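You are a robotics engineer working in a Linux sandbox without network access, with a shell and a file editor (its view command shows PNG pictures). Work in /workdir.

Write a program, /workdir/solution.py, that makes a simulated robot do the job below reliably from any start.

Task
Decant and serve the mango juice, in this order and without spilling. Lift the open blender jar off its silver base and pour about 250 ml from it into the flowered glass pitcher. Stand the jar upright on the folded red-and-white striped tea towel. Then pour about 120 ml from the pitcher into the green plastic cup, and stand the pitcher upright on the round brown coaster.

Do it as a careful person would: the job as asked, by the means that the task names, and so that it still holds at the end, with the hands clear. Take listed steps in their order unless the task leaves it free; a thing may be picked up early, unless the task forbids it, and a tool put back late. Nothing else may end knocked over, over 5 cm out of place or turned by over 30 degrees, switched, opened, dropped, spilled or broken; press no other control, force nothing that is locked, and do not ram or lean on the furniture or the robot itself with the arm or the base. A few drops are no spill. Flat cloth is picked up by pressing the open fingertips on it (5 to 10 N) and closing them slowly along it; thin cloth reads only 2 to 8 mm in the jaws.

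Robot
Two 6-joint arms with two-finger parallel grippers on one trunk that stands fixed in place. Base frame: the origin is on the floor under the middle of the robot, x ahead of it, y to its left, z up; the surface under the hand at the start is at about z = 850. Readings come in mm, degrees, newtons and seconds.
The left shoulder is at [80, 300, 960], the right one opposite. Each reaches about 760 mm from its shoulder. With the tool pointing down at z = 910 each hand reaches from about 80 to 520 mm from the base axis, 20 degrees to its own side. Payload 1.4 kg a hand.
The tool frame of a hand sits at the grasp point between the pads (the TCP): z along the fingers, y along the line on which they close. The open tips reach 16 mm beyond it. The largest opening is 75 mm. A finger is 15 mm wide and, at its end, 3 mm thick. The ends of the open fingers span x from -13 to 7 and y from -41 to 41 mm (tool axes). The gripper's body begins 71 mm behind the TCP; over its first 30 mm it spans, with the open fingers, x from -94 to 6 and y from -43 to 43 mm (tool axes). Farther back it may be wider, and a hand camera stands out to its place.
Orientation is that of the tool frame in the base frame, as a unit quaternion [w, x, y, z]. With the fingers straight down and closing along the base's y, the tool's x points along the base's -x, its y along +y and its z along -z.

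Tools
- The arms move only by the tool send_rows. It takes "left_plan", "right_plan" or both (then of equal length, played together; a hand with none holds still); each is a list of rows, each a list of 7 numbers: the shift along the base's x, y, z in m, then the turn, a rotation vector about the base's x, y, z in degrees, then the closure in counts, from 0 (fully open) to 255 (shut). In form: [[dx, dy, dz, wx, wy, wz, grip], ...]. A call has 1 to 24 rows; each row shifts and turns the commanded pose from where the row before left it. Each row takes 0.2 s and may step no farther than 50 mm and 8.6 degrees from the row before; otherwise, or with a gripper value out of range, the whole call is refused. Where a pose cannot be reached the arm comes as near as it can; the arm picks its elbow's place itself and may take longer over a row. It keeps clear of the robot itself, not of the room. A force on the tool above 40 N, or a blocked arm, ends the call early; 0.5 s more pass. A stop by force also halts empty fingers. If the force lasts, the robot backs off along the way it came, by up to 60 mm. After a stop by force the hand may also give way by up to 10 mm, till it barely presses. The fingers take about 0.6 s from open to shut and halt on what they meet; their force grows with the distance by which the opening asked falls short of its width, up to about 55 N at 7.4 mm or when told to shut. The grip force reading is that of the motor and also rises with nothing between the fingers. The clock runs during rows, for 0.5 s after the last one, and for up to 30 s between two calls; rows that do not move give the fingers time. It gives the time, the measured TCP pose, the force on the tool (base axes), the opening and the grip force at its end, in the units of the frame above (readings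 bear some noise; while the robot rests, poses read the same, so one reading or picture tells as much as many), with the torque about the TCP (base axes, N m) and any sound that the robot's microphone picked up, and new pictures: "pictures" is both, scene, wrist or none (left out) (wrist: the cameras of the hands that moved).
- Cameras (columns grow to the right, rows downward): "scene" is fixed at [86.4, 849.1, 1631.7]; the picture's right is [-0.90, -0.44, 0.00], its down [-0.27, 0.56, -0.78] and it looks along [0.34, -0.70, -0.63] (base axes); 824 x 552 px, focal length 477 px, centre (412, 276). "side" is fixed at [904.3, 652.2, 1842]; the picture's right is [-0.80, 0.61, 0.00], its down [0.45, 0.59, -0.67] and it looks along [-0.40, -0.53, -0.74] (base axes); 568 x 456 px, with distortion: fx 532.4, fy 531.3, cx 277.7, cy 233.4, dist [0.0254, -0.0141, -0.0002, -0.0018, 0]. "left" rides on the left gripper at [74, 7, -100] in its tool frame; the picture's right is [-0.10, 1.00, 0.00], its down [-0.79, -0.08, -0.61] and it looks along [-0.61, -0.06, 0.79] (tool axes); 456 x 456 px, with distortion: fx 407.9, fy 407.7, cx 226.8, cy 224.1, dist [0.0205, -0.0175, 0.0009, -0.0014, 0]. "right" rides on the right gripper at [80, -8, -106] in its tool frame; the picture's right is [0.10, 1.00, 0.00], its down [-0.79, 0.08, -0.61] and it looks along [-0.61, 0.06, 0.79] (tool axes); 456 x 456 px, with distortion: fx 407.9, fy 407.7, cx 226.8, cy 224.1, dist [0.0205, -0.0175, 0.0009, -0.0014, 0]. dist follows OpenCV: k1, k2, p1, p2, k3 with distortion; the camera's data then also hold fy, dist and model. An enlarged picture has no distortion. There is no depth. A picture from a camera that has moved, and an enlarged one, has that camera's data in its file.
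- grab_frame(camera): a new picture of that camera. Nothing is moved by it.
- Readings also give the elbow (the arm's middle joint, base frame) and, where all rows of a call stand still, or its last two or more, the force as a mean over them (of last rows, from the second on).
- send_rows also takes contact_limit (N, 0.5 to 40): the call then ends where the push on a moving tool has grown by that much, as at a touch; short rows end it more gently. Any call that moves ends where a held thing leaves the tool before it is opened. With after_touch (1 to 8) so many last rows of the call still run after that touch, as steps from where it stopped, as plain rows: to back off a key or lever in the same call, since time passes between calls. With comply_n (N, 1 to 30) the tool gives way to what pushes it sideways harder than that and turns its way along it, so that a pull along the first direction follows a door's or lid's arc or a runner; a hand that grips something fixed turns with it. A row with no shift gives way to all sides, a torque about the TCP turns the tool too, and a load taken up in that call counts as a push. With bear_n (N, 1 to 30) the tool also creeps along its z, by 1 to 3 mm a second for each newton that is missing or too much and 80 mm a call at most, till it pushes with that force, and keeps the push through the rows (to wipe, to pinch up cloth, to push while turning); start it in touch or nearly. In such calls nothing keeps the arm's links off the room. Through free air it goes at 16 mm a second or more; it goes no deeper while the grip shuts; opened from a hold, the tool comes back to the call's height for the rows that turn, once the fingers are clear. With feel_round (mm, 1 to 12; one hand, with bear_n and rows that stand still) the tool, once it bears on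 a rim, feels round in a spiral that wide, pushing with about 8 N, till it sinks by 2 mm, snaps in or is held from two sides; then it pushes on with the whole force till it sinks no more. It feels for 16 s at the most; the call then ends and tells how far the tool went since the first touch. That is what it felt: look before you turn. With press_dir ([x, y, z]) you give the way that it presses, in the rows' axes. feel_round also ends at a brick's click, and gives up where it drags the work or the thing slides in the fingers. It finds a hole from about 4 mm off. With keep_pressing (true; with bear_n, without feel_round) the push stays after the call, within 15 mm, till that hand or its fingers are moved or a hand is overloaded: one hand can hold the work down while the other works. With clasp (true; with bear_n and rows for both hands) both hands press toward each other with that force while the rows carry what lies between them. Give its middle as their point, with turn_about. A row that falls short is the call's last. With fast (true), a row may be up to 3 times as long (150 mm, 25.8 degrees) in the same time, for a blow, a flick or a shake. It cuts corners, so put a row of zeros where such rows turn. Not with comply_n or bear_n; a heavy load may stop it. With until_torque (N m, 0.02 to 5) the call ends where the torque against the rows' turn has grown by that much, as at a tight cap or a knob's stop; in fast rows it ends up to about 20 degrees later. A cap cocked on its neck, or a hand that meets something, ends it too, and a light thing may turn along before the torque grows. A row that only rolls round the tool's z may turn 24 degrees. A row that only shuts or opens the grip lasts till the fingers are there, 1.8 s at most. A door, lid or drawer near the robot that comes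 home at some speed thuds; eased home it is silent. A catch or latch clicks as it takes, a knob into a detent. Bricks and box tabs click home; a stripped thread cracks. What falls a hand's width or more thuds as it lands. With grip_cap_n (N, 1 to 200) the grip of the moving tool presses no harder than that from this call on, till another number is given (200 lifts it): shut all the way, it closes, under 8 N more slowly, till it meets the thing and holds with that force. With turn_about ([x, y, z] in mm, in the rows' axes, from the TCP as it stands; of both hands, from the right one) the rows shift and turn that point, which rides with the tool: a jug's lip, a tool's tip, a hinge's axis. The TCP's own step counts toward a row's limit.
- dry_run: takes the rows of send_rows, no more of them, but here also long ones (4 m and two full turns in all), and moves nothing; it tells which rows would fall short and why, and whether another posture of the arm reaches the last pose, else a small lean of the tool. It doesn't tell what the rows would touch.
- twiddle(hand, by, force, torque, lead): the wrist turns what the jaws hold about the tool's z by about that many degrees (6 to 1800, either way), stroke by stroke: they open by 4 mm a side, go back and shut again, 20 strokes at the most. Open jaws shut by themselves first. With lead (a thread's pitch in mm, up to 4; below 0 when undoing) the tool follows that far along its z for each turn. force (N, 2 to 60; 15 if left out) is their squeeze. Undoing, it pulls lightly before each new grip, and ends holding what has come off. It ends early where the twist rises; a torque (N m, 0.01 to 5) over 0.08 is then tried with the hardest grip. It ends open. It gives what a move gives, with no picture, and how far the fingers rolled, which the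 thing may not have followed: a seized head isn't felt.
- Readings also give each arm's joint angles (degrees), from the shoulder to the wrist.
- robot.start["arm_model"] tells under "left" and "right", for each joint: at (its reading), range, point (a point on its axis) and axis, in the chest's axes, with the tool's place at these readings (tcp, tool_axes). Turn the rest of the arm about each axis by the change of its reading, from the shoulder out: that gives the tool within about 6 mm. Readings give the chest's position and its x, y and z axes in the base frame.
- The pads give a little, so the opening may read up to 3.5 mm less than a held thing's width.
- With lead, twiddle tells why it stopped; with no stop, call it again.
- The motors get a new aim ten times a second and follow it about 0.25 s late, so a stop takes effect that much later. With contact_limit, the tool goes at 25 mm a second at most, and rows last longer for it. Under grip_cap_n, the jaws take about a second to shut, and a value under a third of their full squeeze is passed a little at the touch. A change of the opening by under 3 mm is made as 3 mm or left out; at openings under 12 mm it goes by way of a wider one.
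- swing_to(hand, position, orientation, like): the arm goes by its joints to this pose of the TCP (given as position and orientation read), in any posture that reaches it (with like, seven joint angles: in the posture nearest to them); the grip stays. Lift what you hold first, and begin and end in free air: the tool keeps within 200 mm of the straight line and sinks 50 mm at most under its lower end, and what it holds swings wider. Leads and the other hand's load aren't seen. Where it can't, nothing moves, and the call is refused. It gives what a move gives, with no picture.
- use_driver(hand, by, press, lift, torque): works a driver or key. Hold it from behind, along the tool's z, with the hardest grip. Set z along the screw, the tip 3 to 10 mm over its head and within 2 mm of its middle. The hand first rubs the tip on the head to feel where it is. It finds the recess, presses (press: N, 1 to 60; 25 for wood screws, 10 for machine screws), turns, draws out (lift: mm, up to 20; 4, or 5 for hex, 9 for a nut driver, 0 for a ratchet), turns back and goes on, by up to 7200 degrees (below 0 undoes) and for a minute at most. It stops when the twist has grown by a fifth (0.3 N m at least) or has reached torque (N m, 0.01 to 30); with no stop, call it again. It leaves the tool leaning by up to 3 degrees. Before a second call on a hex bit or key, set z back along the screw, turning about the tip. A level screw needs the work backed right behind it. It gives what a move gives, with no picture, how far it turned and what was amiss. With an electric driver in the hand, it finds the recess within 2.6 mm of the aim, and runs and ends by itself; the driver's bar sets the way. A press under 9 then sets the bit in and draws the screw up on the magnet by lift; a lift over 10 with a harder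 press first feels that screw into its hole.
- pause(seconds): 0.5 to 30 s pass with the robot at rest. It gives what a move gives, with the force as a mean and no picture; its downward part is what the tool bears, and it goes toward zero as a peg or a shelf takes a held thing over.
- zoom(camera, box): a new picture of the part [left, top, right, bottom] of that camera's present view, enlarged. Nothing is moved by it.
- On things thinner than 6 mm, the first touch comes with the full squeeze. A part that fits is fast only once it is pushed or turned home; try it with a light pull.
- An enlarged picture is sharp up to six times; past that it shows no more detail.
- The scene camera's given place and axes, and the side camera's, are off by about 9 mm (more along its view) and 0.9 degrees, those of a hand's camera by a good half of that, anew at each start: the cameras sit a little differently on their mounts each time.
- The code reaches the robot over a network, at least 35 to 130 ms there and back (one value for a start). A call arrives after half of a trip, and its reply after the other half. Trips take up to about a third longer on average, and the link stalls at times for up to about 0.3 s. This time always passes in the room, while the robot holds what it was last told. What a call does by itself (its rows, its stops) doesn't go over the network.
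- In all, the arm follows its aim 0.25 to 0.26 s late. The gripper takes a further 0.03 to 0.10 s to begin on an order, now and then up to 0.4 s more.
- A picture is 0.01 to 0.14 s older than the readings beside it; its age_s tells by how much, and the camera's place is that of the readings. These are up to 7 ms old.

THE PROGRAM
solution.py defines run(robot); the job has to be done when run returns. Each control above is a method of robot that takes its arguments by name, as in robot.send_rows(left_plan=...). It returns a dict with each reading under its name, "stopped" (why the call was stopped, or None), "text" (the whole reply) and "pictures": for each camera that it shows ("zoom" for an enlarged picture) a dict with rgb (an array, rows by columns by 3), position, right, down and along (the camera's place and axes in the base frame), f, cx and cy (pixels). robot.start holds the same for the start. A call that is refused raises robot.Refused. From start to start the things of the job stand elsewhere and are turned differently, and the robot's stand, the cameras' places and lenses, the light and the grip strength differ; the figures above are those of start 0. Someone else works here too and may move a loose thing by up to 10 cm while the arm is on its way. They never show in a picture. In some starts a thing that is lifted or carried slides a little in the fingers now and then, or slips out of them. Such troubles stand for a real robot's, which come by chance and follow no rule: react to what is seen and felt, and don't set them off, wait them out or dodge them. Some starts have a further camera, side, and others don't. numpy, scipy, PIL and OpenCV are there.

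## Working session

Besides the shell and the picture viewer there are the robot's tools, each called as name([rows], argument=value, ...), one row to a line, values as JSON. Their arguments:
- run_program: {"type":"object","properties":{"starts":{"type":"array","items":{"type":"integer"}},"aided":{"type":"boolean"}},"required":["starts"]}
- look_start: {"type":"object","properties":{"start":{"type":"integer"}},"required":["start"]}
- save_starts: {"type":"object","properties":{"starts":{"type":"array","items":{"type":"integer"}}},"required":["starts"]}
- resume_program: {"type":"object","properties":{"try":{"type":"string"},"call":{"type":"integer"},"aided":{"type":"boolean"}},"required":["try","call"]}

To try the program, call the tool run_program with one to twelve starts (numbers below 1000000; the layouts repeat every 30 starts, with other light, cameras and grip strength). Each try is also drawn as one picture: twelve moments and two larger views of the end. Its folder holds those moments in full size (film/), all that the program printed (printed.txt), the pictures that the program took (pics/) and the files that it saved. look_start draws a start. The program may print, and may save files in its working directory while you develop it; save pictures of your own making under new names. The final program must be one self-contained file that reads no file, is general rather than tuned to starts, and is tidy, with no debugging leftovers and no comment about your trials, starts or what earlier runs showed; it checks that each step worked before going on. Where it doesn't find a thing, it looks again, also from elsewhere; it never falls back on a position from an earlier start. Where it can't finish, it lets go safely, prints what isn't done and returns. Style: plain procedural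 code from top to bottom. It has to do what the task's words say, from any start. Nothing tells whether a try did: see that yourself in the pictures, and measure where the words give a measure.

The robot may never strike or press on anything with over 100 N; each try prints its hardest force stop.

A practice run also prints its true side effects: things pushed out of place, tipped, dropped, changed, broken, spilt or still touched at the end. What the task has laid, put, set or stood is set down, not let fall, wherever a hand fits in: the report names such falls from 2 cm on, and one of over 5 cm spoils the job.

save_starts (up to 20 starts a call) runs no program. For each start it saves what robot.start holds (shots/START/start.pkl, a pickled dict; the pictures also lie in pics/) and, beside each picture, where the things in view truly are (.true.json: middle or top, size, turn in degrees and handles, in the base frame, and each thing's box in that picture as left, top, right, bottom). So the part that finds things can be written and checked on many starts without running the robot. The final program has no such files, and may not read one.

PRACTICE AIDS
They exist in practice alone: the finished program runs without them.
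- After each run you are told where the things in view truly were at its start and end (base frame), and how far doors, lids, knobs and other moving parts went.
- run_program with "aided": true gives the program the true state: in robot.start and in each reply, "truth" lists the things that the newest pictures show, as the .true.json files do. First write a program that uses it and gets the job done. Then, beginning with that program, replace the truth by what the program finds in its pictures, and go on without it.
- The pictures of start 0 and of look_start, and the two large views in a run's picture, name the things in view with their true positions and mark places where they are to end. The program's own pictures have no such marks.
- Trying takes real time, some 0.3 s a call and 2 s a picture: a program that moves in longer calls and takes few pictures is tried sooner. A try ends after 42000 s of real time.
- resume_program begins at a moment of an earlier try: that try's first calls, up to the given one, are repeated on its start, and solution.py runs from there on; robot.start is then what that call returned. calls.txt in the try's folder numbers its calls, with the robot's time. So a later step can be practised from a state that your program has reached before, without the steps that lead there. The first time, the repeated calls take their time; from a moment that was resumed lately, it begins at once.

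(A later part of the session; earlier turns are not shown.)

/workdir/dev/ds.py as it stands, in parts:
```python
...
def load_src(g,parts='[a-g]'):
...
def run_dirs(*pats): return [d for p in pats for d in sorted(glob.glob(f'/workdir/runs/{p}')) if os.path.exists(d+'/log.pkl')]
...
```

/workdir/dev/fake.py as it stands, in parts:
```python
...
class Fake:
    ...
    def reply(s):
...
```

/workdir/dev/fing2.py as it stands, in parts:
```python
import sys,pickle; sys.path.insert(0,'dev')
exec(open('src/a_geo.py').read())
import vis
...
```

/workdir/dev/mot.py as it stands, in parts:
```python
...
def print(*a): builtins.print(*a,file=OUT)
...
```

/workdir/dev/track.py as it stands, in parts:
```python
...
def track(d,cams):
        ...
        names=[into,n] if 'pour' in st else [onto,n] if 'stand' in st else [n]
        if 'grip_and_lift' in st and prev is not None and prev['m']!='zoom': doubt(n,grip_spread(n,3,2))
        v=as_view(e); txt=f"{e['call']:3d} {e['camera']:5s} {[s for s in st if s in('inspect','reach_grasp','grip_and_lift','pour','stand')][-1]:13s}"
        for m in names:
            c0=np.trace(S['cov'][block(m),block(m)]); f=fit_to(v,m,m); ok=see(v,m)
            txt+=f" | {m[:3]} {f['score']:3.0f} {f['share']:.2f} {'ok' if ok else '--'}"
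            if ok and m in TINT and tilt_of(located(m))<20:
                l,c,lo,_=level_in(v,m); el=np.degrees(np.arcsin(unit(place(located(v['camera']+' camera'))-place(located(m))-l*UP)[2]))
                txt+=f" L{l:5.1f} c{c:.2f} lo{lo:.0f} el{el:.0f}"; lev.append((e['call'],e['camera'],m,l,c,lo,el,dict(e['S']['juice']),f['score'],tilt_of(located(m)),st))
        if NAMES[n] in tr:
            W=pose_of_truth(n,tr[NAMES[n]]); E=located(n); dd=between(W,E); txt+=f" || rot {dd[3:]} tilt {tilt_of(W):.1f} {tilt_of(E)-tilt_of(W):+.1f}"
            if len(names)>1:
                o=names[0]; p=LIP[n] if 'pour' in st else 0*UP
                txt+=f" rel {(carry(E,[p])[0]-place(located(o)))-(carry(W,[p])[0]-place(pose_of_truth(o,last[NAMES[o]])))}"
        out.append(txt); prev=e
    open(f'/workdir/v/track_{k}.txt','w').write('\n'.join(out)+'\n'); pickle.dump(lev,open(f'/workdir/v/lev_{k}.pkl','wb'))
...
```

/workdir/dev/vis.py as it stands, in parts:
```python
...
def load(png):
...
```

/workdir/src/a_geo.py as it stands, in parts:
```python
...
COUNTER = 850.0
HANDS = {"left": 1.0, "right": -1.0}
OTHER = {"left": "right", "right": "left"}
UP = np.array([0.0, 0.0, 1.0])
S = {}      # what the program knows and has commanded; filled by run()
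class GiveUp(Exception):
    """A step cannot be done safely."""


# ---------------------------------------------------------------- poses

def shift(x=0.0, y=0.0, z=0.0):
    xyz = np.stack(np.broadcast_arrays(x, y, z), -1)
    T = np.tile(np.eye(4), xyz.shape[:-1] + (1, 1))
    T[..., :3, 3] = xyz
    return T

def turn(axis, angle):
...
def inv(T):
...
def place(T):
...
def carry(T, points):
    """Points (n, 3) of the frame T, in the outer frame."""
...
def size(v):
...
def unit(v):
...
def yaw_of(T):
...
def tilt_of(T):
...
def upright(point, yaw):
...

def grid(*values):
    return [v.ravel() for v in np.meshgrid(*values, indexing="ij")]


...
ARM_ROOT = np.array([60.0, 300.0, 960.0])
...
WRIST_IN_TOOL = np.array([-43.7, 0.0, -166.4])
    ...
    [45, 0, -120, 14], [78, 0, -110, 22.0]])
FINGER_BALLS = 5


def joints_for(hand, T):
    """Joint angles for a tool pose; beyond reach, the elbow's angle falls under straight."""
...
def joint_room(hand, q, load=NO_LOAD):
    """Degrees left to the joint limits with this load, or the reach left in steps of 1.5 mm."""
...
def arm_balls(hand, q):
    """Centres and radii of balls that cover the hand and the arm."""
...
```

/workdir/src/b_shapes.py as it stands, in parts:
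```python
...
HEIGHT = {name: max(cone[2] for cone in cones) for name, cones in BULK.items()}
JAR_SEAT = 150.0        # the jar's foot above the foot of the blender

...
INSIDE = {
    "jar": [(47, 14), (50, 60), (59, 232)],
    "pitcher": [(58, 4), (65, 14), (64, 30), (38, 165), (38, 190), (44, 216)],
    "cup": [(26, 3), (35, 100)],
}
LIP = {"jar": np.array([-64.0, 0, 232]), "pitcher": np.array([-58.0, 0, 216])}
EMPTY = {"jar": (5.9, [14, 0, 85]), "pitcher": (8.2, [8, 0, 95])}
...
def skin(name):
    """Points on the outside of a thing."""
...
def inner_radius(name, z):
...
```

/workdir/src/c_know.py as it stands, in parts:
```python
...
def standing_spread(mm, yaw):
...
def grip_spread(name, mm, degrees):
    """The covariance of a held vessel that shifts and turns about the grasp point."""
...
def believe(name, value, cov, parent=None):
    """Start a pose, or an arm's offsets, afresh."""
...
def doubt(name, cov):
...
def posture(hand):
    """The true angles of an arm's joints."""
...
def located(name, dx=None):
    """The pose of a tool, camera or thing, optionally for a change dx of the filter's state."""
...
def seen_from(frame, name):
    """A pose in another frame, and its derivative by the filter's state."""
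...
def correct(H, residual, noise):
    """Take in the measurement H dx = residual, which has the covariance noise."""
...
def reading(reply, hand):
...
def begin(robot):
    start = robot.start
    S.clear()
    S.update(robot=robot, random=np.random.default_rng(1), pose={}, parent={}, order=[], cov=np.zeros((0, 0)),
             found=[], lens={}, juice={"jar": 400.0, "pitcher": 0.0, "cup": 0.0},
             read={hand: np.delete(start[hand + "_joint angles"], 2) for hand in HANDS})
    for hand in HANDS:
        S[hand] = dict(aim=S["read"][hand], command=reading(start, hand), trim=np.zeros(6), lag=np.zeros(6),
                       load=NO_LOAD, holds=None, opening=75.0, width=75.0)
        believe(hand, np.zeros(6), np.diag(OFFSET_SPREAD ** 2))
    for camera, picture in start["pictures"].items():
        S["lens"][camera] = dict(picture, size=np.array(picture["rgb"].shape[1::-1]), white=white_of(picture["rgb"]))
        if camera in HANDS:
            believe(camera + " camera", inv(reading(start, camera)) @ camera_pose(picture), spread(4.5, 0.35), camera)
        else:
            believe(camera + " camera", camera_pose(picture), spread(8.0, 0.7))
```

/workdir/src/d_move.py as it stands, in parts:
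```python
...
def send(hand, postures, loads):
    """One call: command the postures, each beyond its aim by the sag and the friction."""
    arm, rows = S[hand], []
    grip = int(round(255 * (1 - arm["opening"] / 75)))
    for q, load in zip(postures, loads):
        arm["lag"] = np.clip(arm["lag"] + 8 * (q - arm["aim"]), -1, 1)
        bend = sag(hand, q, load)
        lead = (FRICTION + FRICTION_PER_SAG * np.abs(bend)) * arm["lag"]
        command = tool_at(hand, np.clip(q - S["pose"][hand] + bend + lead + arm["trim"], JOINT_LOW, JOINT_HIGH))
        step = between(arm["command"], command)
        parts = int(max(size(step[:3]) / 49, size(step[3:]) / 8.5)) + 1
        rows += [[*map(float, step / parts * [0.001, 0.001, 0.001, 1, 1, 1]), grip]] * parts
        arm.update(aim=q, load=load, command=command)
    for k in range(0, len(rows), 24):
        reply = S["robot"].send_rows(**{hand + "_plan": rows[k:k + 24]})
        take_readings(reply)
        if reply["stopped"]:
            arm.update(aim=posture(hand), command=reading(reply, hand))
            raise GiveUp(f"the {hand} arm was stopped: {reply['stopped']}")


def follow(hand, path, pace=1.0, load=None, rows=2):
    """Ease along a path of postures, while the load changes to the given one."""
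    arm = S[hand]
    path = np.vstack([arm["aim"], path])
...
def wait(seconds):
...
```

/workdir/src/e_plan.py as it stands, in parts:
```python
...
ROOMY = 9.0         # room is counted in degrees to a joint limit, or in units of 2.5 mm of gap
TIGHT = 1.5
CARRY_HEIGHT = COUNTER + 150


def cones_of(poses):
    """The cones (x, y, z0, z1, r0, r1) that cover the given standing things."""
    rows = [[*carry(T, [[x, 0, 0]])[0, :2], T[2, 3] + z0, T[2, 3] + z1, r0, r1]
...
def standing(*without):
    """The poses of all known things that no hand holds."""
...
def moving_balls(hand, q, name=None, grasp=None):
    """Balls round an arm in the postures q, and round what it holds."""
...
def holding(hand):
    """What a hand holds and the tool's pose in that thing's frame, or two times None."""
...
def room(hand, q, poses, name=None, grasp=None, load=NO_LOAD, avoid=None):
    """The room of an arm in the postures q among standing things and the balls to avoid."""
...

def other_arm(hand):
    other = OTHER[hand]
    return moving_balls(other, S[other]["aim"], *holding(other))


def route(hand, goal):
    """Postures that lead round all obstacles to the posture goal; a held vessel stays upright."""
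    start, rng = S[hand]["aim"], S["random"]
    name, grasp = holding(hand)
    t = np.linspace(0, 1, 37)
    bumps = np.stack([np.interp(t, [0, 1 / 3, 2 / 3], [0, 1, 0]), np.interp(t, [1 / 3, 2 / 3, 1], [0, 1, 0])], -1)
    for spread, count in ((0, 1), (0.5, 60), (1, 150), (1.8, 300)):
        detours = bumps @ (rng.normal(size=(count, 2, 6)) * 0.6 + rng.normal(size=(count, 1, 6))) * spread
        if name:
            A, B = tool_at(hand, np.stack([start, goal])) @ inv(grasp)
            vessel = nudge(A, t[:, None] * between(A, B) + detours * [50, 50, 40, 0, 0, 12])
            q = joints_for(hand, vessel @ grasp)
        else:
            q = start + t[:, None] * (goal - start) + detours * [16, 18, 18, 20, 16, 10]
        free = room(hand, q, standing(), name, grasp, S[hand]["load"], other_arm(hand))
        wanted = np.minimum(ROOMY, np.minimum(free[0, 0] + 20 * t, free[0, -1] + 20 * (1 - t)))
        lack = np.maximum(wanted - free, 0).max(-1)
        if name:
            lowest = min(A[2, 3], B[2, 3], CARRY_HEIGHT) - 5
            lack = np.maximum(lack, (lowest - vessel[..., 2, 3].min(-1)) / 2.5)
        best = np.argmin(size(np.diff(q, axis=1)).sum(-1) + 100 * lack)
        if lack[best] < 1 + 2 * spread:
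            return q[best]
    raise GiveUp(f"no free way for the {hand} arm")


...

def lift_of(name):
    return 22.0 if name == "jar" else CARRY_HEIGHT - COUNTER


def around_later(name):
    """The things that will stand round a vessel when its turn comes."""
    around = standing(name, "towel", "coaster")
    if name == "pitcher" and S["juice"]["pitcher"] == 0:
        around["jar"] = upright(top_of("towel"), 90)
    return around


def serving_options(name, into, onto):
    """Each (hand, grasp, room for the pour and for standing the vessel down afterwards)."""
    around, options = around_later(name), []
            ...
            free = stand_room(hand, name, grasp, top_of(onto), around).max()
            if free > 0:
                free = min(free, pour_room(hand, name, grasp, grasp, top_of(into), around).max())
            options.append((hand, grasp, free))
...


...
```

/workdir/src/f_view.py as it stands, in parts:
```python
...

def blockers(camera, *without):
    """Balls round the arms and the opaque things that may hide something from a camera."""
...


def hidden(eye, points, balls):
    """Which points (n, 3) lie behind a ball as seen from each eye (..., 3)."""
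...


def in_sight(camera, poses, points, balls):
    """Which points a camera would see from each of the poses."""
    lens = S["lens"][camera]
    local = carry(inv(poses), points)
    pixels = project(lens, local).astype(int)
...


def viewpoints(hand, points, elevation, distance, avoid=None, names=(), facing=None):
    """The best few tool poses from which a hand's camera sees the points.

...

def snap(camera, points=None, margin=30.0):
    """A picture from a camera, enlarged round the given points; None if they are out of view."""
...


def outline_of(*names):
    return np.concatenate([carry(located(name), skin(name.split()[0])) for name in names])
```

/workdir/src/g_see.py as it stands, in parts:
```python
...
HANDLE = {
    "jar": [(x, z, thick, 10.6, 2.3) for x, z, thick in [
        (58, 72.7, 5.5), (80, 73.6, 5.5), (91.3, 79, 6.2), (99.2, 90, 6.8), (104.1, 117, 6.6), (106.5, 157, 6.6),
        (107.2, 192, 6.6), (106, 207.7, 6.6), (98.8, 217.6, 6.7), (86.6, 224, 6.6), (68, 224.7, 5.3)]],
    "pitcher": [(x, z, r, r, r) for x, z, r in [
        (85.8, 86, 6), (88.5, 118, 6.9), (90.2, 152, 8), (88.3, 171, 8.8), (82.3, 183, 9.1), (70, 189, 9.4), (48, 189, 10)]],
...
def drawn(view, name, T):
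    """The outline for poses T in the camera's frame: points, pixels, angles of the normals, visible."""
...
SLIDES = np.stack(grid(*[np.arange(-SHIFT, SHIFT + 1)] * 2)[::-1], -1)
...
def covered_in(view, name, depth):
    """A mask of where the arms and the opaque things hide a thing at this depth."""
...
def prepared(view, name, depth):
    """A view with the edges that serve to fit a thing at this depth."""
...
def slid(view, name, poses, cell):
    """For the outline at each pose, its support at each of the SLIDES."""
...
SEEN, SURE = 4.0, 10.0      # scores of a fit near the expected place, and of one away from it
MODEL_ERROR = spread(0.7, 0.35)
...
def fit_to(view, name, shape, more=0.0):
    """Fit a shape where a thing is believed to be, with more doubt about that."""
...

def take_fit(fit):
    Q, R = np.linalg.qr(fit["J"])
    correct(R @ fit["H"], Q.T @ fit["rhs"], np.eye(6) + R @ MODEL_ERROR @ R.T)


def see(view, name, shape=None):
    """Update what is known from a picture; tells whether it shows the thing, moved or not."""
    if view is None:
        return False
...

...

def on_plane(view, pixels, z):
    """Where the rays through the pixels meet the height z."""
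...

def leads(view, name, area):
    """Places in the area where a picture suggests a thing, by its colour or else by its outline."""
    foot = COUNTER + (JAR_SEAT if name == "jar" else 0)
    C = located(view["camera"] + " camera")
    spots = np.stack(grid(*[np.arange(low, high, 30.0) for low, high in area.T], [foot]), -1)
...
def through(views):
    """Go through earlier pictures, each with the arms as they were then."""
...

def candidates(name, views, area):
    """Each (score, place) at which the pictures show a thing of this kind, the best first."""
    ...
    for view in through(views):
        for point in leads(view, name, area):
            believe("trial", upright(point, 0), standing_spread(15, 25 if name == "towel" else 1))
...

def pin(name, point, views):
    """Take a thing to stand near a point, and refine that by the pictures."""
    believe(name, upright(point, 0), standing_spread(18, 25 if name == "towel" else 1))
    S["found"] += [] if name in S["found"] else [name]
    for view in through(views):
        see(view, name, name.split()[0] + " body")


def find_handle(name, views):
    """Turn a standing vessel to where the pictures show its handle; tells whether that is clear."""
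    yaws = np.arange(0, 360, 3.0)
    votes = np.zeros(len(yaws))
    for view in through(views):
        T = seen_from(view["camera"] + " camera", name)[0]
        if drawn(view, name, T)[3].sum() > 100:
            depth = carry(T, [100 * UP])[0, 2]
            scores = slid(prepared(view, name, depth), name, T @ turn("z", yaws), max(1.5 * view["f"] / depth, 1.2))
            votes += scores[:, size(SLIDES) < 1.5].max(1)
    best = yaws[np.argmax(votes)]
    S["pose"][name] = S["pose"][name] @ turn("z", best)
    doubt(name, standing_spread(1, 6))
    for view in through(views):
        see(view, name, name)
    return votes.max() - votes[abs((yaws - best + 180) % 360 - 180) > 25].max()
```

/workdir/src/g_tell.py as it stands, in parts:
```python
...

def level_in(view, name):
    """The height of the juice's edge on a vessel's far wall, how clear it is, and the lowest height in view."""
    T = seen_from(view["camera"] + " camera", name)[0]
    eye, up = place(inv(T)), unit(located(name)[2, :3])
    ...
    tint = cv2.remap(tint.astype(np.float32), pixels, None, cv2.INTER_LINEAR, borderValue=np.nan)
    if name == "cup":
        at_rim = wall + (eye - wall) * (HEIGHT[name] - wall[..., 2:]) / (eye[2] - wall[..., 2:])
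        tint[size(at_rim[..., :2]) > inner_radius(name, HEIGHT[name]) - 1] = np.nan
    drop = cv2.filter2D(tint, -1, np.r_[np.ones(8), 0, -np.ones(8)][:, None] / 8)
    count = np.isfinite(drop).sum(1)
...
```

View /workdir/v/m.jpg

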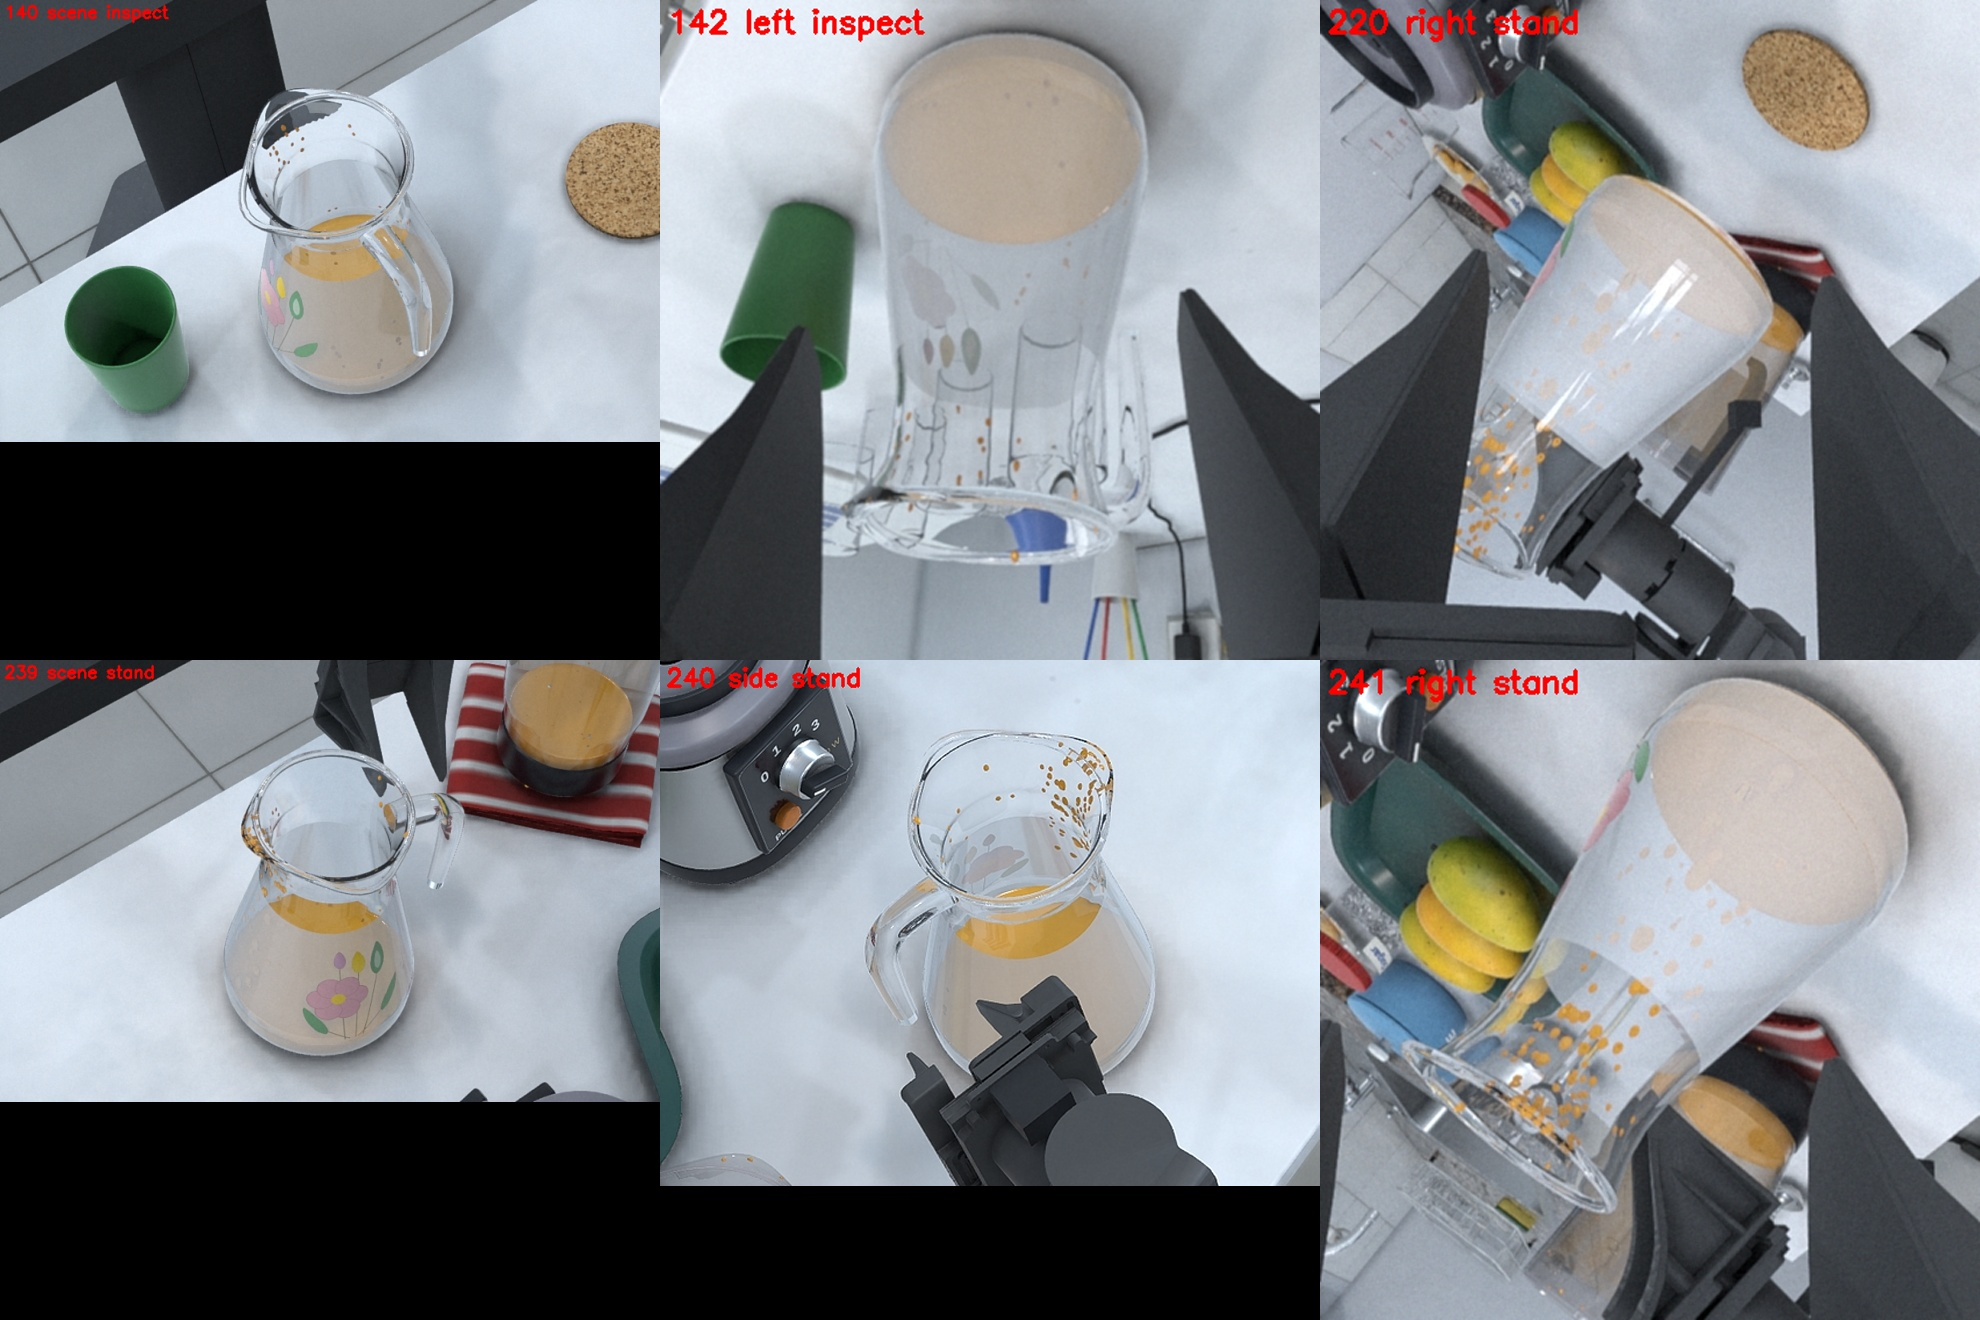

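```bash
cd /workdir; python - <<'EOF'
s=open('/workdir/src/g_tell.py').read()
s=s.replace('''    if name == "cup":
        at_rim = wall + (eye - wall) * (HEIGHT[name] - wall[..., 2:]) / (eye[2] - wall[..., 2:])
        tint[size(at_rim[..., :2]) > inner_radius(name, HEIGHT[name]) - 1] = np.nan
''','''    if name in WINDOW:
        r, top = WINDOW[name]
        crossing = wall + (eye - wall) * (top - wall[..., 2:]) / np.maximum(eye[2] - wall[..., 2:], 1)
        tint[(size(crossing[..., :2]) > r) == (name == "cup")] = np.nan
''').replace('''

def level_in''','''# Circles (radius, z): the cup is seen into through its mouth, the pitcher under its refracting neck.
WINDOW = {"cup": (34, 100), "pitcher": (48, 139)}


def level_in''').replace('tint[(size(crossing[..., :2]) > r) == (name == "cup")] = np.nan','tint[((size(crossing[..., :2]) > r) == (name == "cup")) & (eye[2] > top)] = np.nan')
open('/workdir/src/g_tell.py','w').write(s)
s=open('/workdir/dev/track.py').read()
s=s.replace("f['score'],tilt_of(located(m)),st))","f['score'],tilt_of(located(m)),st,seen_from(v['camera']+' camera',m)[0],located(m),covered_in(v,m,size(place(located(m))-place(located(v['camera']+' camera'))))[::2,::2],S['lens'][v['camera']]['white']))")
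open('/workdir/dev/track.py','w').write(s)
EOF
cd dev; export OMP_NUM_THREADS=1; time python track.py scene,side,left,right '01[12]*'; cat > levs.py <<'EOF'
import pickle,glob,sys,numpy as np
for f in sorted(glob.glob('/workdir/v/lev_*.pkl')):
    L=pickle.load(open(f,'rb')); print(f[15:-4])
    for m in sys.argv[1:]:
        G={}
        for e in L:
            if e[2]==m and e[4]>.35 and e[6]>0 and e[3]>e[5]+1: G.setdefault(round(e[7]['pitcher' if m!='cup' else 'cup']),[]).append(f"{e[3]:.1f}@{e[6]:.0f}"+('' if e[9]<.8 else 'h'))
        print('  ',m,' '.join(f"[{k}] "+' '.join(v) for k,v in G.items()))
EOF
python levs.py jar pitcher cup
```

```text
011_start0
   jar [0] 70.2@30 71.3@56 70.2@21 72.6@39h 72.4@51h [248] 47.4@58h 51.7@15h 47.4@51h 48.8@60h 50.9@24h 47.6@52h 50.1@27h 49.4@52 51.1@30
   pitcher [22] 13.1@32 [146] 19.3@32 [214] 20.5@32 [248] 14.1@55 20.2@32 20.3@32 18.9@41 17.2@55 20.3@40 19.2@39h 19.2@30h [111] 16.5@50h 17.8@38h 15.1@52 17.7@41 16.6@52 19.7@43
   cup 
011_start3
   jar [0] 72.8@35 74.2@61 69.0@26 71.5@36h 73.5@17h
   pitcher [18] 12.7@42 [145] 16.7@41 [207] 21.3@41 [250] 20.0@45 19.0@54 21.5@41 21.4@41
   cup 
012_start1
   jar [0] 74.9@31 74.9@46 75.6@25 76.0@36h 75.6@36h [262] 48.8@28 48.6@46 49.2@32 48.6@50 48.3@33h 47.9@51h 49.0@27 49.4@34 50.0@52
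   pitcher [0] 9.0@35 11.2@35 11.4@35 [62] 17.0@35 17.0@35 16.8@35 [150] 21.8@34 20.7@35 20.7@35 [212] 25.0@34 24.5@34 24.1@34 [262] 24.1@50 22.6@42 24.0@34 23.8@34 23.2@51 22.3@43 23.0@40 78.4@3 78.6@3 22.4@31h 22.1@26h [136] 21.6@27h 22.1@37h 20.2@41h 21.3@18h 146.4@36h 20.6@45 21.1@30 22.6@42h 21.5@46h 22.2@33h 22.4@43 22.5@47 22.7@36
   cup 
012_start10
   jar [0] 72.2@32 72.0@46 72.3@23 71.4@39h 74.4@39h [262] 51.8@45h 48.2@50h 49.5@11h 49.3@48h 50.2@53h 49.4@19h 46.9@49h 46.9@54h 47.4@23h 47.7@49 48.8@55 50.0@25
   pitcher [0] 162.1@21 9.3@39 11.7@38 11.1@39 [62] 14.0@38 13.7@38 13.9@38 [150] 20.0@38 18.7@38 18.7@38 [212] 21.9@37 21.5@37 21.5@37 [262] 20.6@44 21.5@37 153.2@22 20.5@44 21.5@44 19.7@37h [136] 18.7@41h 21.5@44h 20.8@18h 19.0@48 21.3@30 19.3@49 22.2@34 19.8@44 20.9@50 22.7@36
   cup 
012_start13
   jar [0] 71.1@45 71.4@31 71.2@32 70.7@40h 63.9@3h [262] 49.5@10h 49.3@47h 52.6@19h 47.2@51h 52.2@30h 47.6@52h 49.6@34h 48.9@53 49.6@40 52.5@37
   pitcher [0] 55.3@33 6.3@31 6.4@31 [62] 12.7@31 12.3@31 12.4@31 [150] 17.5@30 17.0@31 17.0@31 [212] 20.8@30 19.5@30 19.7@30 [262] 19.7@30 19.4@45 19.6@34 21.0@41 21.4@36h 20.0@31h 20.2@16h [136] 20.3@21h 18.8@13h 166.2@32 21.0@27 17.1@44 166.3@33 20.5@31 19.3@44 21.2@33
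   cup 
012_start16
   jar [0] 81.4@71 76.9@57 75.0@25 71.9@56h 76.5@64h [262] 50.6@15h 49.3@55 46.8@73 52.9@15 48.9@57 51.5@27 49.1@58 49.7@31 50.7@59 51.4@33
   pitcher [0] 10.1@37 11.8@37 11.7@37 [62] 16.7@36 16.5@36 16.2@36 [150] 22.1@36 20.7@36 20.4@36 [212] 22.3@36 22.5@36 22.4@36 [262] 22.5@36 23.3@45
   cup 
012_start18
   jar [0] 70.8@43 71.7@52 70.8@42h 71.0@42h [262] 50.1@10h 47.8@52h 48.1@39h 50.3@18h 47.9@55h 48.0@42h 49.5@27h 46.4@56h 47.6@43h 49.4@30h 49.0@44 49.8@33
   pitcher [0] 156.0@18 155.5@18 155.8@18 155.8@18 155.2@18 155.1@18 [62] 12.6@33 13.0@33 13.0@33 [150] 18.0@32 17.5@32 17.5@32 [212] 20.5@32 20.0@32 20.0@32 [262] 18.7@46 20.7@57 20.0@32 18.8@46 20.6@57 22.0@49 19.1@33h 18.9@50h 19.4@28h [136] 19.8@31h 18.8@40 19.0@43 19.6@18 18.5@44 18.5@47 19.4@31 18.3@46h 18.5@48 19.7@35 19.3@46 20.2@48 20.4@38
   cup 
012_start2
   jar [0] 74.8@35 74.0@28 75.0@31h 64.7@6h [262] 47.7@12h 46.5@44h 48.3@72h 48.8@11h 46.1@48h 47.5@21h 45.7@50h 47.5@25h 47.5@50 49.3@27
   pitcher [0] 11.0@34 11.0@34 11.0@34 [62] 14.2@33 13.8@33 14.0@33 [150] 19.3@33 18.5@33 18.4@33 [212] 22.5@32 22.5@32 22.3@32 [262] 22.3@32 22.7@38 24.0@45 21.8@29 22.7@28 [136] 19.3@34h 22.6@38h 19.7@11h 23.8@42h 20.7@22h 22.3@43h 22.3@26h 22.5@44 22.5@28
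   cup 
012_start22
   jar [0] 77.1@63 74.0@53 73.9@22 76.0@52h 76.0@50h 75.4@18h [262] 46.2@22h 43.8@44h 44.3@58h 45.9@47h 44.5@60h 45.9@48h 45.7@60h 46.1@48
   pitcher [0] 10.6@34 11.7@34 11.7@34 [62] 16.5@34 16.3@34 [150] 20.5@34 20.0@34 19.9@34 [212] 23.5@33 22.7@33 22.8@33 [262] 23.0@33 24.0@46 22.7@47h 23.1@29h [136] 21.7@34h 20.3@53h 17.0@49h 22.6@22h 20.0@56 18.4@51 22.8@32 20.1@57h 18.0@52h 22.0@35h 21.3@57 21.3@53 22.4@37
   cup 
012_start23
   jar [0] 71.9@49 74.5@68 71.3@22 73.0@53 73.2@54 53.7@10 [262] 47.4@44h 50.2@52h 49.3@46h 49.2@54h 49.3@47h 49.5@55h 49.6@48 50.5@56
   pitcher [0] 6.2@28 6.3@28 [62] 13.1@28 12.8@28 12.8@28 [150] 16.7@27 16.7@27 16.7@27 [212] 19.8@27 19.5@27 19.5@27 [262] 19.5@27 19.7@27 19.8@45 19.2@53h 17.9@24h [136] 18.8@27h 16.3@58h 16.4@51h 19.0@22h 15.4@54h 20.7@34h 14.6@55 20.3@38 14.1@56 20.9@39
   cup 
012_start27
   jar [0] 74.6@61 73.2@50 72.8@25
   pitcher 
   cup 
012_start29
   jar [0] 79.7@64 74.7@26 76.4@54h [262] 50.5@22h 49.8@51h 48.4@54h 48.9@53 48.2@57 49.9@30 48.3@54 48.4@57 50.0@34 49.7@54 49.4@58 50.0@36
   pitcher [0] 8.4@35 10.5@35 10.6@35 [62] 14.4@34 14.1@34 14.4@34 [150] 19.3@34 18.3@34 18.3@34 [212] 23.5@34 22.0@34 22.2@34 [262] 22.3@34 23.7@34 23.8@40 22.4@41h 21.7@16h [136] 21.8@18h 18.2@50h 21.1@20h 20.2@53h 22.0@33h 20.8@54h 21.7@37h 20.8@55 22.3@39
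   cup 
012_start5
   jar [0] 74.8@63 73.1@48 69.9@27 74.0@52h 72.9@58h [262] 47.9@16h 47.2@46h 45.0@69h 47.7@48 43.3@71h 48.7@19h 46.9@49h 48.7@22h 47.9@50 49.1@24
   pitcher [0] 10.7@41 10.8@41 10.8@41 [62] 16.7@41 13.7@41 14.4@41 [150] 19.7@40 18.2@40 18.3@40 [212] 22.5@40 22.0@40 22.4@40 [262] 22.2@40 22.3@43 20.7@27h [136] 21.2@31h 17.3@56h 21.8@18h 22.6@29h 21.5@32 13.1@60 23.3@34
   cup 
012_start8
   jar [0] 72.2@44 73.7@34 72.4@32 75.0@39 [262] 50.1@19h 48.0@33h 47.7@51h 50.1@36h 48.5@54h 50.2@37 47.5@55 50.8@37 49.7@56
   pitcher [0] 8.8@31 8.8@31 [62] 13.2@31 13.3@31 13.5@31 [150] 17.8@30 17.3@31 17.5@31 [212] 21.8@30 20.7@30 20.6@30 [262] 24.4@54 20.7@30 24.2@54 21.3@40 23.7@41 17.9@53h 20.8@30h 20.5@26h [136] 19.7@29h 21.1@44h 18.2@36h 19.8@23h 21.8@47 18.8@39h 20.3@33h 20.9@48h 20.0@41 20.2@37 22.1@48 22.1@41 21.0@38
   cup 
real	5m59.974s
user	10m38.181s
sys	0m18.317s
```

```bash
cd /workdir; python - <<'EOF'
import re
def sub(path,*pairs):
    s=open(path).read()
    for a,b in pairs:
        assert a in s,(path,a[:60]); s=s.replace(a,b)
    open(path,'w').write(s)
def cut(path,a,b,new):
    s=open(path).read(); i=s.index(a); j=s.index(b,i) if b else len(s); open(path,'w').write(s[:i]+new+s[j:])
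open('dev/ed.py','w').write('''def sub(path,*pairs):
    path='/workdir/'+path; s=open(path).read()
    for a,b in pairs:
        assert a in s,(path,a[:60]); s=s.replace(a,b)
    open(path,'w').write(s)
def cut(path,a,b,new):
    path='/workdir/'+path; s=open(path).read(); i=s.index(a); j=s.index(b,i) if b else len(s); open(path,'w').write(s[:i]+new+s[j:])
''')
sub('src/a_geo.py',('''    """A step cannot be done safely."""
''','''    """A step cannot be done safely."""


class Stopped(GiveUp):
    """An arm has met something."""


class Slipped(GiveUp):
    """A vessel has left the jaws."""
'''),('''def grid(*values):''','''def together(*balls):
    """Several sets of balls (centres, radii) as one."""
    return tuple(np.concatenate(part) for part in zip(*balls))


def grid(*values):'''),('FINGER_BALLS = 5\n',''))
sub('src/b_shapes.py',('''    "jar": [(47, 14), (50, 60), (59, 232)],
    "pitcher": [(58, 4), (65, 14), (64, 30), (38, 165), (38, 190), (44, 216)],''','''    "jar": [(45.5, 14), (45.5, 38), (46.7, 50), (51.4, 74), (56, 167), (59.5, 232)],
    "pitcher": [(56, 5), (62, 10), (64, 18), (64.5, 28), (63, 40), (53, 92), (43.5, 137), (39.3, 167),
                (40, 187), (45, 205), (48, 214)],'''),
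('np.array([-64.0, 0, 232]), "pitcher": np.array([-58.0, 0, 216])','np.array([-66.0, 0, 232]), "pitcher": np.array([-59.0, 0, 216])'),
('''JAR_SEAT =''','''# Balls (z, radius) that stand for a thing where it hides another.
SCREEN = {
    "jar": [(35, 54), (85, 56), (135, 56), (185, 58)],
    "pitcher": [(35, 66), (95, 55), (160, 42)],
    "cup": [(28, 30), (50, 31), (72, 33)],
    "blender": [(50, 85), (90, 85), (115, 75)],
}
JAR_SEAT ='''))
cut('src/e_plan.py','def other_arm','def route','''def headroom(hand, q):
    """The room of an arm over the height up to which things may stand that are not known."""
    centres, radii = arm_balls(hand, q)
    reach, heights = S["clutter"]
    return (centres[..., 2] - radii - COUNTER - np.interp(centres[..., 0] + radii, reach, heights)).min(-1) / 2.5


def other_arm(hand):
    other = OTHER[hand]
    return moving_balls(other, S[other]["aim"], *holding(other))


def shortfall(free, enough):
    """How much room each path lacks at its worst; near its ends it needs no more than it has there."""
    t = np.linspace(0, 1, free.shape[1])
    wanted = np.minimum(enough, np.minimum(free[0, 0] + 20 * t, free[0, -1] + 20 * (1 - t)))
    return np.maximum(wanted - free, 0).max(-1)


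''')
sub('src/e_plan.py',('''        free = room(hand, q, standing(), name, grasp, S[hand]["load"], other_arm(hand))
        wanted = np.minimum(ROOMY, np.minimum(free[0, 0] + 20 * t, free[0, -1] + 20 * (1 - t)))
        lack = np.maximum(wanted - free, 0).max(-1)
''','''        lack = shortfall(room(hand, q, standing(), name, grasp, S[hand]["load"], other_arm(hand)), ROOMY)
        lack = np.maximum(lack, shortfall(headroom(hand, q), 0))
'''),('for spread, count in','for width, count in'),('(count, 1, 6))) * spread','(count, 1, 6))) * width'),('1 + 2 * spread','1 + 2 * width'),
('''CARRY_HEIGHT = COUNTER + 150
''','''CARRY_HEIGHT = COUNTER + 150
# From which x on unknown things may stand how high: before the survey, and after it.
UNSURVEYED = ([230, 330, 600, 680], [0, 225, 225, 390])
SURVEYED = ([510, 580], [0, 125])
'''),('            if free > 0:\n                free = min(free, pour_room','            if free > 0 and into:\n                free = min(free, pour_room'),
('''    if name == "pitcher" and S["juice"]["pitcher"] == 0:''','''    if name == "pitcher" and on_blender():'''),
('''def lift_of(name):
    return 22.0 if name == "jar" else''','''def on_blender():
    return size(place(located("jar") - located("blender"))[:2]) < 50


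def lift_of(name):
    return 22.0 if name == "jar" and on_blender() else'''))
cut('src/f_view.py','def blockers','def hidden','''def screen_of(name, T):
    z, radii = np.array(SCREEN[name], float).T
    return carry(T, z[:, None] * UP), radii


def blockers(*without):
    """Balls round the arms and the things that may hide something from a camera."""
    arms = [arm_balls(hand, posture(hand)) for hand in HANDS if hand not in without]
    things = [screen_of(name, located(name)) for name in S["found"] if name in SCREEN and name not in without]
    return together((np.zeros((0, 3)), []), *arms, *things)


''')
cut('src/f_view.py','def viewpoints','def snap','''def viewpoints(hand, points, elevation, distance, balls, avoid):
    """The best few tool poses from which a hand's camera sees the points past the balls."""
    rng, root = S["random"], ARM_ROOT * [1, HANDS[hand], 1]
    trials = rng.uniform([60, -520, -40, -125, -18, -9], [600, 520, 560, 125, 6, 9], (9000, 6))
    for step in (30, 15, 8):
        eyes = root + trials[:, :3]
        ray = points.mean(0) - eyes
        rise = np.degrees(np.arcsin(-unit(ray)[:, 2]))
        cameras = (upright(eyes, np.degrees(np.arctan2(ray[:, 1], ray[:, 0]))) @ turn("y", 90 + rise)
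                   @ turn("z", 90 + trials[:, 3]) @ turn("x", trials[:, 4]) @ turn("y", trials[:, 5]))
        tools = cameras @ inv(S["pose"][hand + " camera"])
        q = joints_for(hand, tools)
        score = -abs(rise - elevation) / 40 - 0.8 * np.log(size(ray) / distance) ** 2
        score -= size(q - S[hand]["aim"]) / 1500 + size(trials[:, 4:] + [6, 0]) / 150
        wrist = carry(tools, WRIST_IN_TOOL[None])[:, 0] - root
        free = (joint_room(hand, q) > 5) & (headroom(hand, q) > 0) & (size(wrist[:, :2]) > 130) & (wrist[:, 0] > 0)
        keep = np.flatnonzero(free)[np.argsort(-score[free])][:900]
        clear = [room(hand, part, standing(), avoid=(avoid[0], avoid[1] + 20)) > 5
                 for part in np.array_split(q[keep], 12)]
        keep = keep[np.concatenate(clear)]
        keep = keep[np.argsort(-score[keep] - 2.5 * in_sight(hand, cameras[keep], points, balls).mean(-1))][:40]
        kept = trials[keep]
        trials = np.repeat(kept, 30, 0) + rng.normal(size=(30 * len(kept), 6)) * step * [1, 1, 1, 0.6, 0.15, 0.15]
        trials = np.vstack([kept, trials])
    return tools[keep[::7]]


''')
sub('src/f_view.py',('''    lens = S["lens"][camera]
    low, high = np.zeros(2), lens["size"]''','''    lens = S["lens"][camera]
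    low, high = np.zeros(2), lens["size"]'''),('''def outline_of(*names):
    return np.concatenate([carry(located(name), skin(name.split()[0])) for name in names])
''','''def outline_of(*names):
    return np.concatenate([carry(located(name), skin(name)) for name in names])


def fixed_cameras():
    return [camera for camera in S["lens"] if camera not in HANDS]


def pictures(cameras, *names, margin=100.0):
    """Pictures of the things from those of the cameras that have some of them in sight."""
    points = outline_of(*names)
    views = [snap(camera, points, margin) for camera in cameras
             if in_sight(camera, located(camera + " camera"), points, blockers(camera, *names)).mean() > 0.04]
    return [view for view in views if view]
'''))
cut('src/g_see.py','def see(view','def on_plane','''def see(view, name, shape):
    """Update what is known from a picture; gives the score with which it shows the thing."""
    fit = fit_to(view, name, shape)
    return take_fit(fit)


def check_fingers(hand):
    """Learn from its open fingers how a hand's camera sits on its mount."""
    fit = fit_to(snap(hand), hand, "fingers")
    if fit["share"] > 0.6:
        take_fit(fit)


''')
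sub('src/g_see.py',('''def take_fit(fit):
    Q, R = np.linalg.qr(fit["J"])
    correct(R @ fit["H"], Q.T @ fit["rhs"], np.eye(6) + R @ MODEL_ERROR @ R.T)
''','''def take_fit(fit):
    """Update what is known by a fit if that is good enough; gives its score, else 0."""
    if fit["score"] < SEEN or fit["points"] < 15:
        return 0.0
    Q, R = np.linalg.qr(fit["J"])
    correct(R @ fit["H"], Q.T @ fit["rhs"], np.eye(6) + R @ MODEL_ERROR @ R.T)
    return fit["score"]
'''),('''def see(view, name, shape):
    """Update what is known from a picture; gives the score with which it shows the thing."""
    fit = fit_to(view, name, shape)
    return take_fit(fit)


''',''))
cut('src/g_see.py','def pin(name',None,'''def pin(name, point, views):
    """Take a thing to stand near a point, and refine that by the pictures."""
    believe(name, upright(point, 0), standing_spread(18, 25 if name == "towel" else 1))
    S["found"] += [] if name in S["found"] else [name]
    for view in through(views):
        take_fit(fit_to(view, name, name.split()[0] + " body"))


def find_handle(name, views, expected=None):
    """Turn a standing vessel to where the pictures show its handle; tells whether that is clear."""
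    yaws = np.arange(0, 360, 3.0)
    votes = np.zeros(len(yaws))
    if expected is not None:
        votes += 4 * np.cos(np.radians(yaws + yaw_of(located(name)) - expected))
    for view in through(views):
        T = seen_from(view["camera"] + " camera", name)[0]
        if drawn(view, name, T)[3].sum() > 100:
            depth = carry(T, [100 * UP])[0, 2]
            scores = slid(prepared(view, name, depth), name, T @ turn("z", yaws), max(1.5 * view["f"] / depth, 1.2))
            votes += scores[:, size(SLIDES) < 1.5].max(1)
    best = yaws[np.argmax(votes)]
    S["pose"][name] = S["pose"][name] @ turn("z", best)
    doubt(name, standing_spread(1, 6))
    for view in through(views):
        take_fit(fit_to(view, name, name))
    return votes.max() - votes[abs((yaws - best + 180) % 360 - 180) > 25].max() > SURE


def find_again(name, views):
    """Look for a standing thing round the place where it was; tells whether it is there."""
    before = located(name)
    found = candidates(name, views, place(before)[:2] + np.array([[-150], [150]]), before[2, 3])
    if not found or found[0][0] < 1.4 * SURE:
        return False
    pin(name, found[0][1], views)
    if name in HANDLE:
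        find_handle(name, views, yaw_of(before))
    return True


def recognised(name, views):
    """Follow a thing in the pictures, also if it has slid in the jaws or has been moved."""
    held, total = S["parent"][name], 0.0
    for view in views:
        fit = fit_to(view, name, name)
        if fit["share"] < 0.8 or fit["score"] < SURE:
            more = grip_spread(name, [12, 3, 12], [4, 9, 4]) if held else standing_spread(50, 20)
            other = fit_to(view, name, name, more)
            if held and other["score"] > max(fit["score"] + 3, SEEN if view["camera"] == held else SURE):
                doubt(name, more)
                fit = other
            elif not held and other["score"] > max(fit["score"] + 6, SURE) and find_again(name, views):
                return True
        total += take_fit(fit)
    return total > 0 or (not held and find_again(name, views))


def look(cameras, *names):
    """Take a picture of the things with each camera; tells whether the first thing was seen."""
    views = pictures(cameras, *names)
    return [recognised(name, views) for name in names][0]
''')
sub('src/g_see.py',('def leads(view, name, area):','def leads(view, name, area, foot):'),('''    foot = COUNTER + (JAR_SEAT if name == "jar" else 0)
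''',''),('def candidates(name, views, area):','def candidates(name, views, area, foot):'),('in leads(view, name, area):','in leads(view, name, area, foot):'))
sub('src/c_know.py',('found=[], lens={},','found=[], lens={}, clutter=UNSURVEYED,'),('holds=None, opening','holds=None, gripped=0.0, opening'))
sub('src/d_move.py',('''            arm.update(aim=posture(hand), command=reading(reply, hand))
            raise GiveUp(f"the {hand} arm was stopped: {reply['stopped']}")
''','''            arm.update(aim=posture(hand), command=reading(reply, hand))
            wait(0.8)
        if arm["holds"] and arm["width"] < 0.45 * arm["gripped"] and arm["opening"] == 0:
            raise Slipped(f"the {arm['holds']} slipped out of the {hand} hand")
        if reply["stopped"]:
            raise Stopped(f"the {hand} arm was stopped: {reply['stopped']}")
'''))
EOF
python - <<'EOF'
import pickle,glob,numpy as np
np.set_printoptions(suppress=True,precision=1,linewidth=200)
import sys; sys.path.insert(0,'/workdir/dev')
from ds import *
load_src(globals(),'[a-b]')
for d in run_dirs('012*'):
    L=pickle.load(open(d+'/log.pkl','rb'))['log']; o=''
    for i,e in enumerate(L):
        if e['m']=='send_rows' and ('grip_and_lift' in e['stack'] or 'let_go' in e['stack']):
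            for h in HANDS:
                if e['arms'][h]['holds'] and abs(e['arms'][h]['load'][3]-[x for x in L[:i] if x['m']!='zoom'][-1]['arms'][h]['load'][3])>1:
                    r=e['reply']; p=[x for x in L[:i] if x['m']!='zoom'][-1]
                    o+=f" | {e['arms'][h]['holds'][:3]} w{r[h+'_gripper_width']:.1f} cmd{size(place(e['arms'][h]['command'])-place(p['arms'][h]['command'])):.0f} mv{size(np.array(r[h+'_position'])-p['reply'][h+'_position']):.0f} {'STOP' if r['stopped'] else ''}"
        if e['m']!='zoom' and e['reply']['stopped']: o+=f"\n     {e['reply']['stopped']} {e['stack'][-4:]}"
    print(d[-7:],o)
EOF
```

```text
_start1  | pit w7.9 cmd69 mv9  | pit w7.6 cmd52 mv2  | jar w11.2 cmd163 mv11  | jar w11.2 cmd63 mv5  | pit w17.3 cmd55 mv7  | pit w12.6 cmd79 mv2 
start10  | jar w13.2 cmd157 mv18  | jar w10.8 cmd57 mv4  | pit w12.6 cmd69 mv7  | pit w12.4 cmd99 mv4 
start13  | pit w12.3 cmd121 mv15  | pit w11.4 cmd68 mv4  | jar w12.9 cmd152 mv14  | jar w12.6 cmd21 mv2  | pit w11.4 cmd152 mv12  | pit w11.4 cmd74 mv4 
start16  | pit w6.1 cmd65 mv6  | pit w6.1 cmd77 mv3  | jar w11.5 cmd152 mv8  | jar w11.9 cmd70 mv3  | pit w11.9 cmd175 mv1 STOP
     stopped in row 8 (right hand): the arm was blocked; the commanded pose is now the measured one ['grip_and_lift', 'slide', 'follow', 'send']
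start18  | pit w9.6 cmd78 mv7  | pit w9.0 cmd94 mv5  | jar w13.3 cmd137 mv14  | jar w13.3 cmd20 mv2  | pit w17.9 cmd151 mv18  | pit w13.4 cmd69 mv5 
_start2  | jar w11.6 cmd145 mv8  | jar w11.6 cmd27 mv2  | pit w12.9 cmd118 mv9  | pit w12.9 cmd105 mv6 
start22  | jar w11.6 cmd152 mv11  | jar w11.6 cmd54 mv3  | pit w18.7 cmd120 mv11  | pit w16.7 cmd29 mv3 
start23  | pit w6.3 cmd63 mv9  | pit w6.3 cmd68 mv5  | jar w11.8 cmd166 mv7  | jar w11.5 cmd67 mv4  | pit w12.2 cmd175 mv11  | pit w12.2 cmd101 mv5 
start27  | jar w27.7 cmd166 mv14 STOP
     stopped in row 9 (left hand): the arm was blocked; the commanded pose is now the measured one ['grip_and_lift', 'slide', 'follow', 'send']
start29  | pit w6.0 cmd57 mv5  | pit w6.0 cmd67 mv3  | jar w11.8 cmd159 mv7  | jar w11.5 cmd53 mv4  | pit w17.8 cmd95 mv7  | pit w17.3 cmd50 mv4 
_start5  | jar w12.2 cmd142 mv12  | jar w11.9 cmd49 mv3  | pit w13.3 cmd85 mv6  | pit w13.3 cmd91 mv4 
_start8  | pit w6.6 cmd74 mv12  | pit w6.5 cmd74 mv3  | jar w11.7 cmd167 mv15  | jar w11.5 cmd89 mv4  | pit w16.9 cmd90 mv11  | pit w13.0 cmd32 mv3 
```

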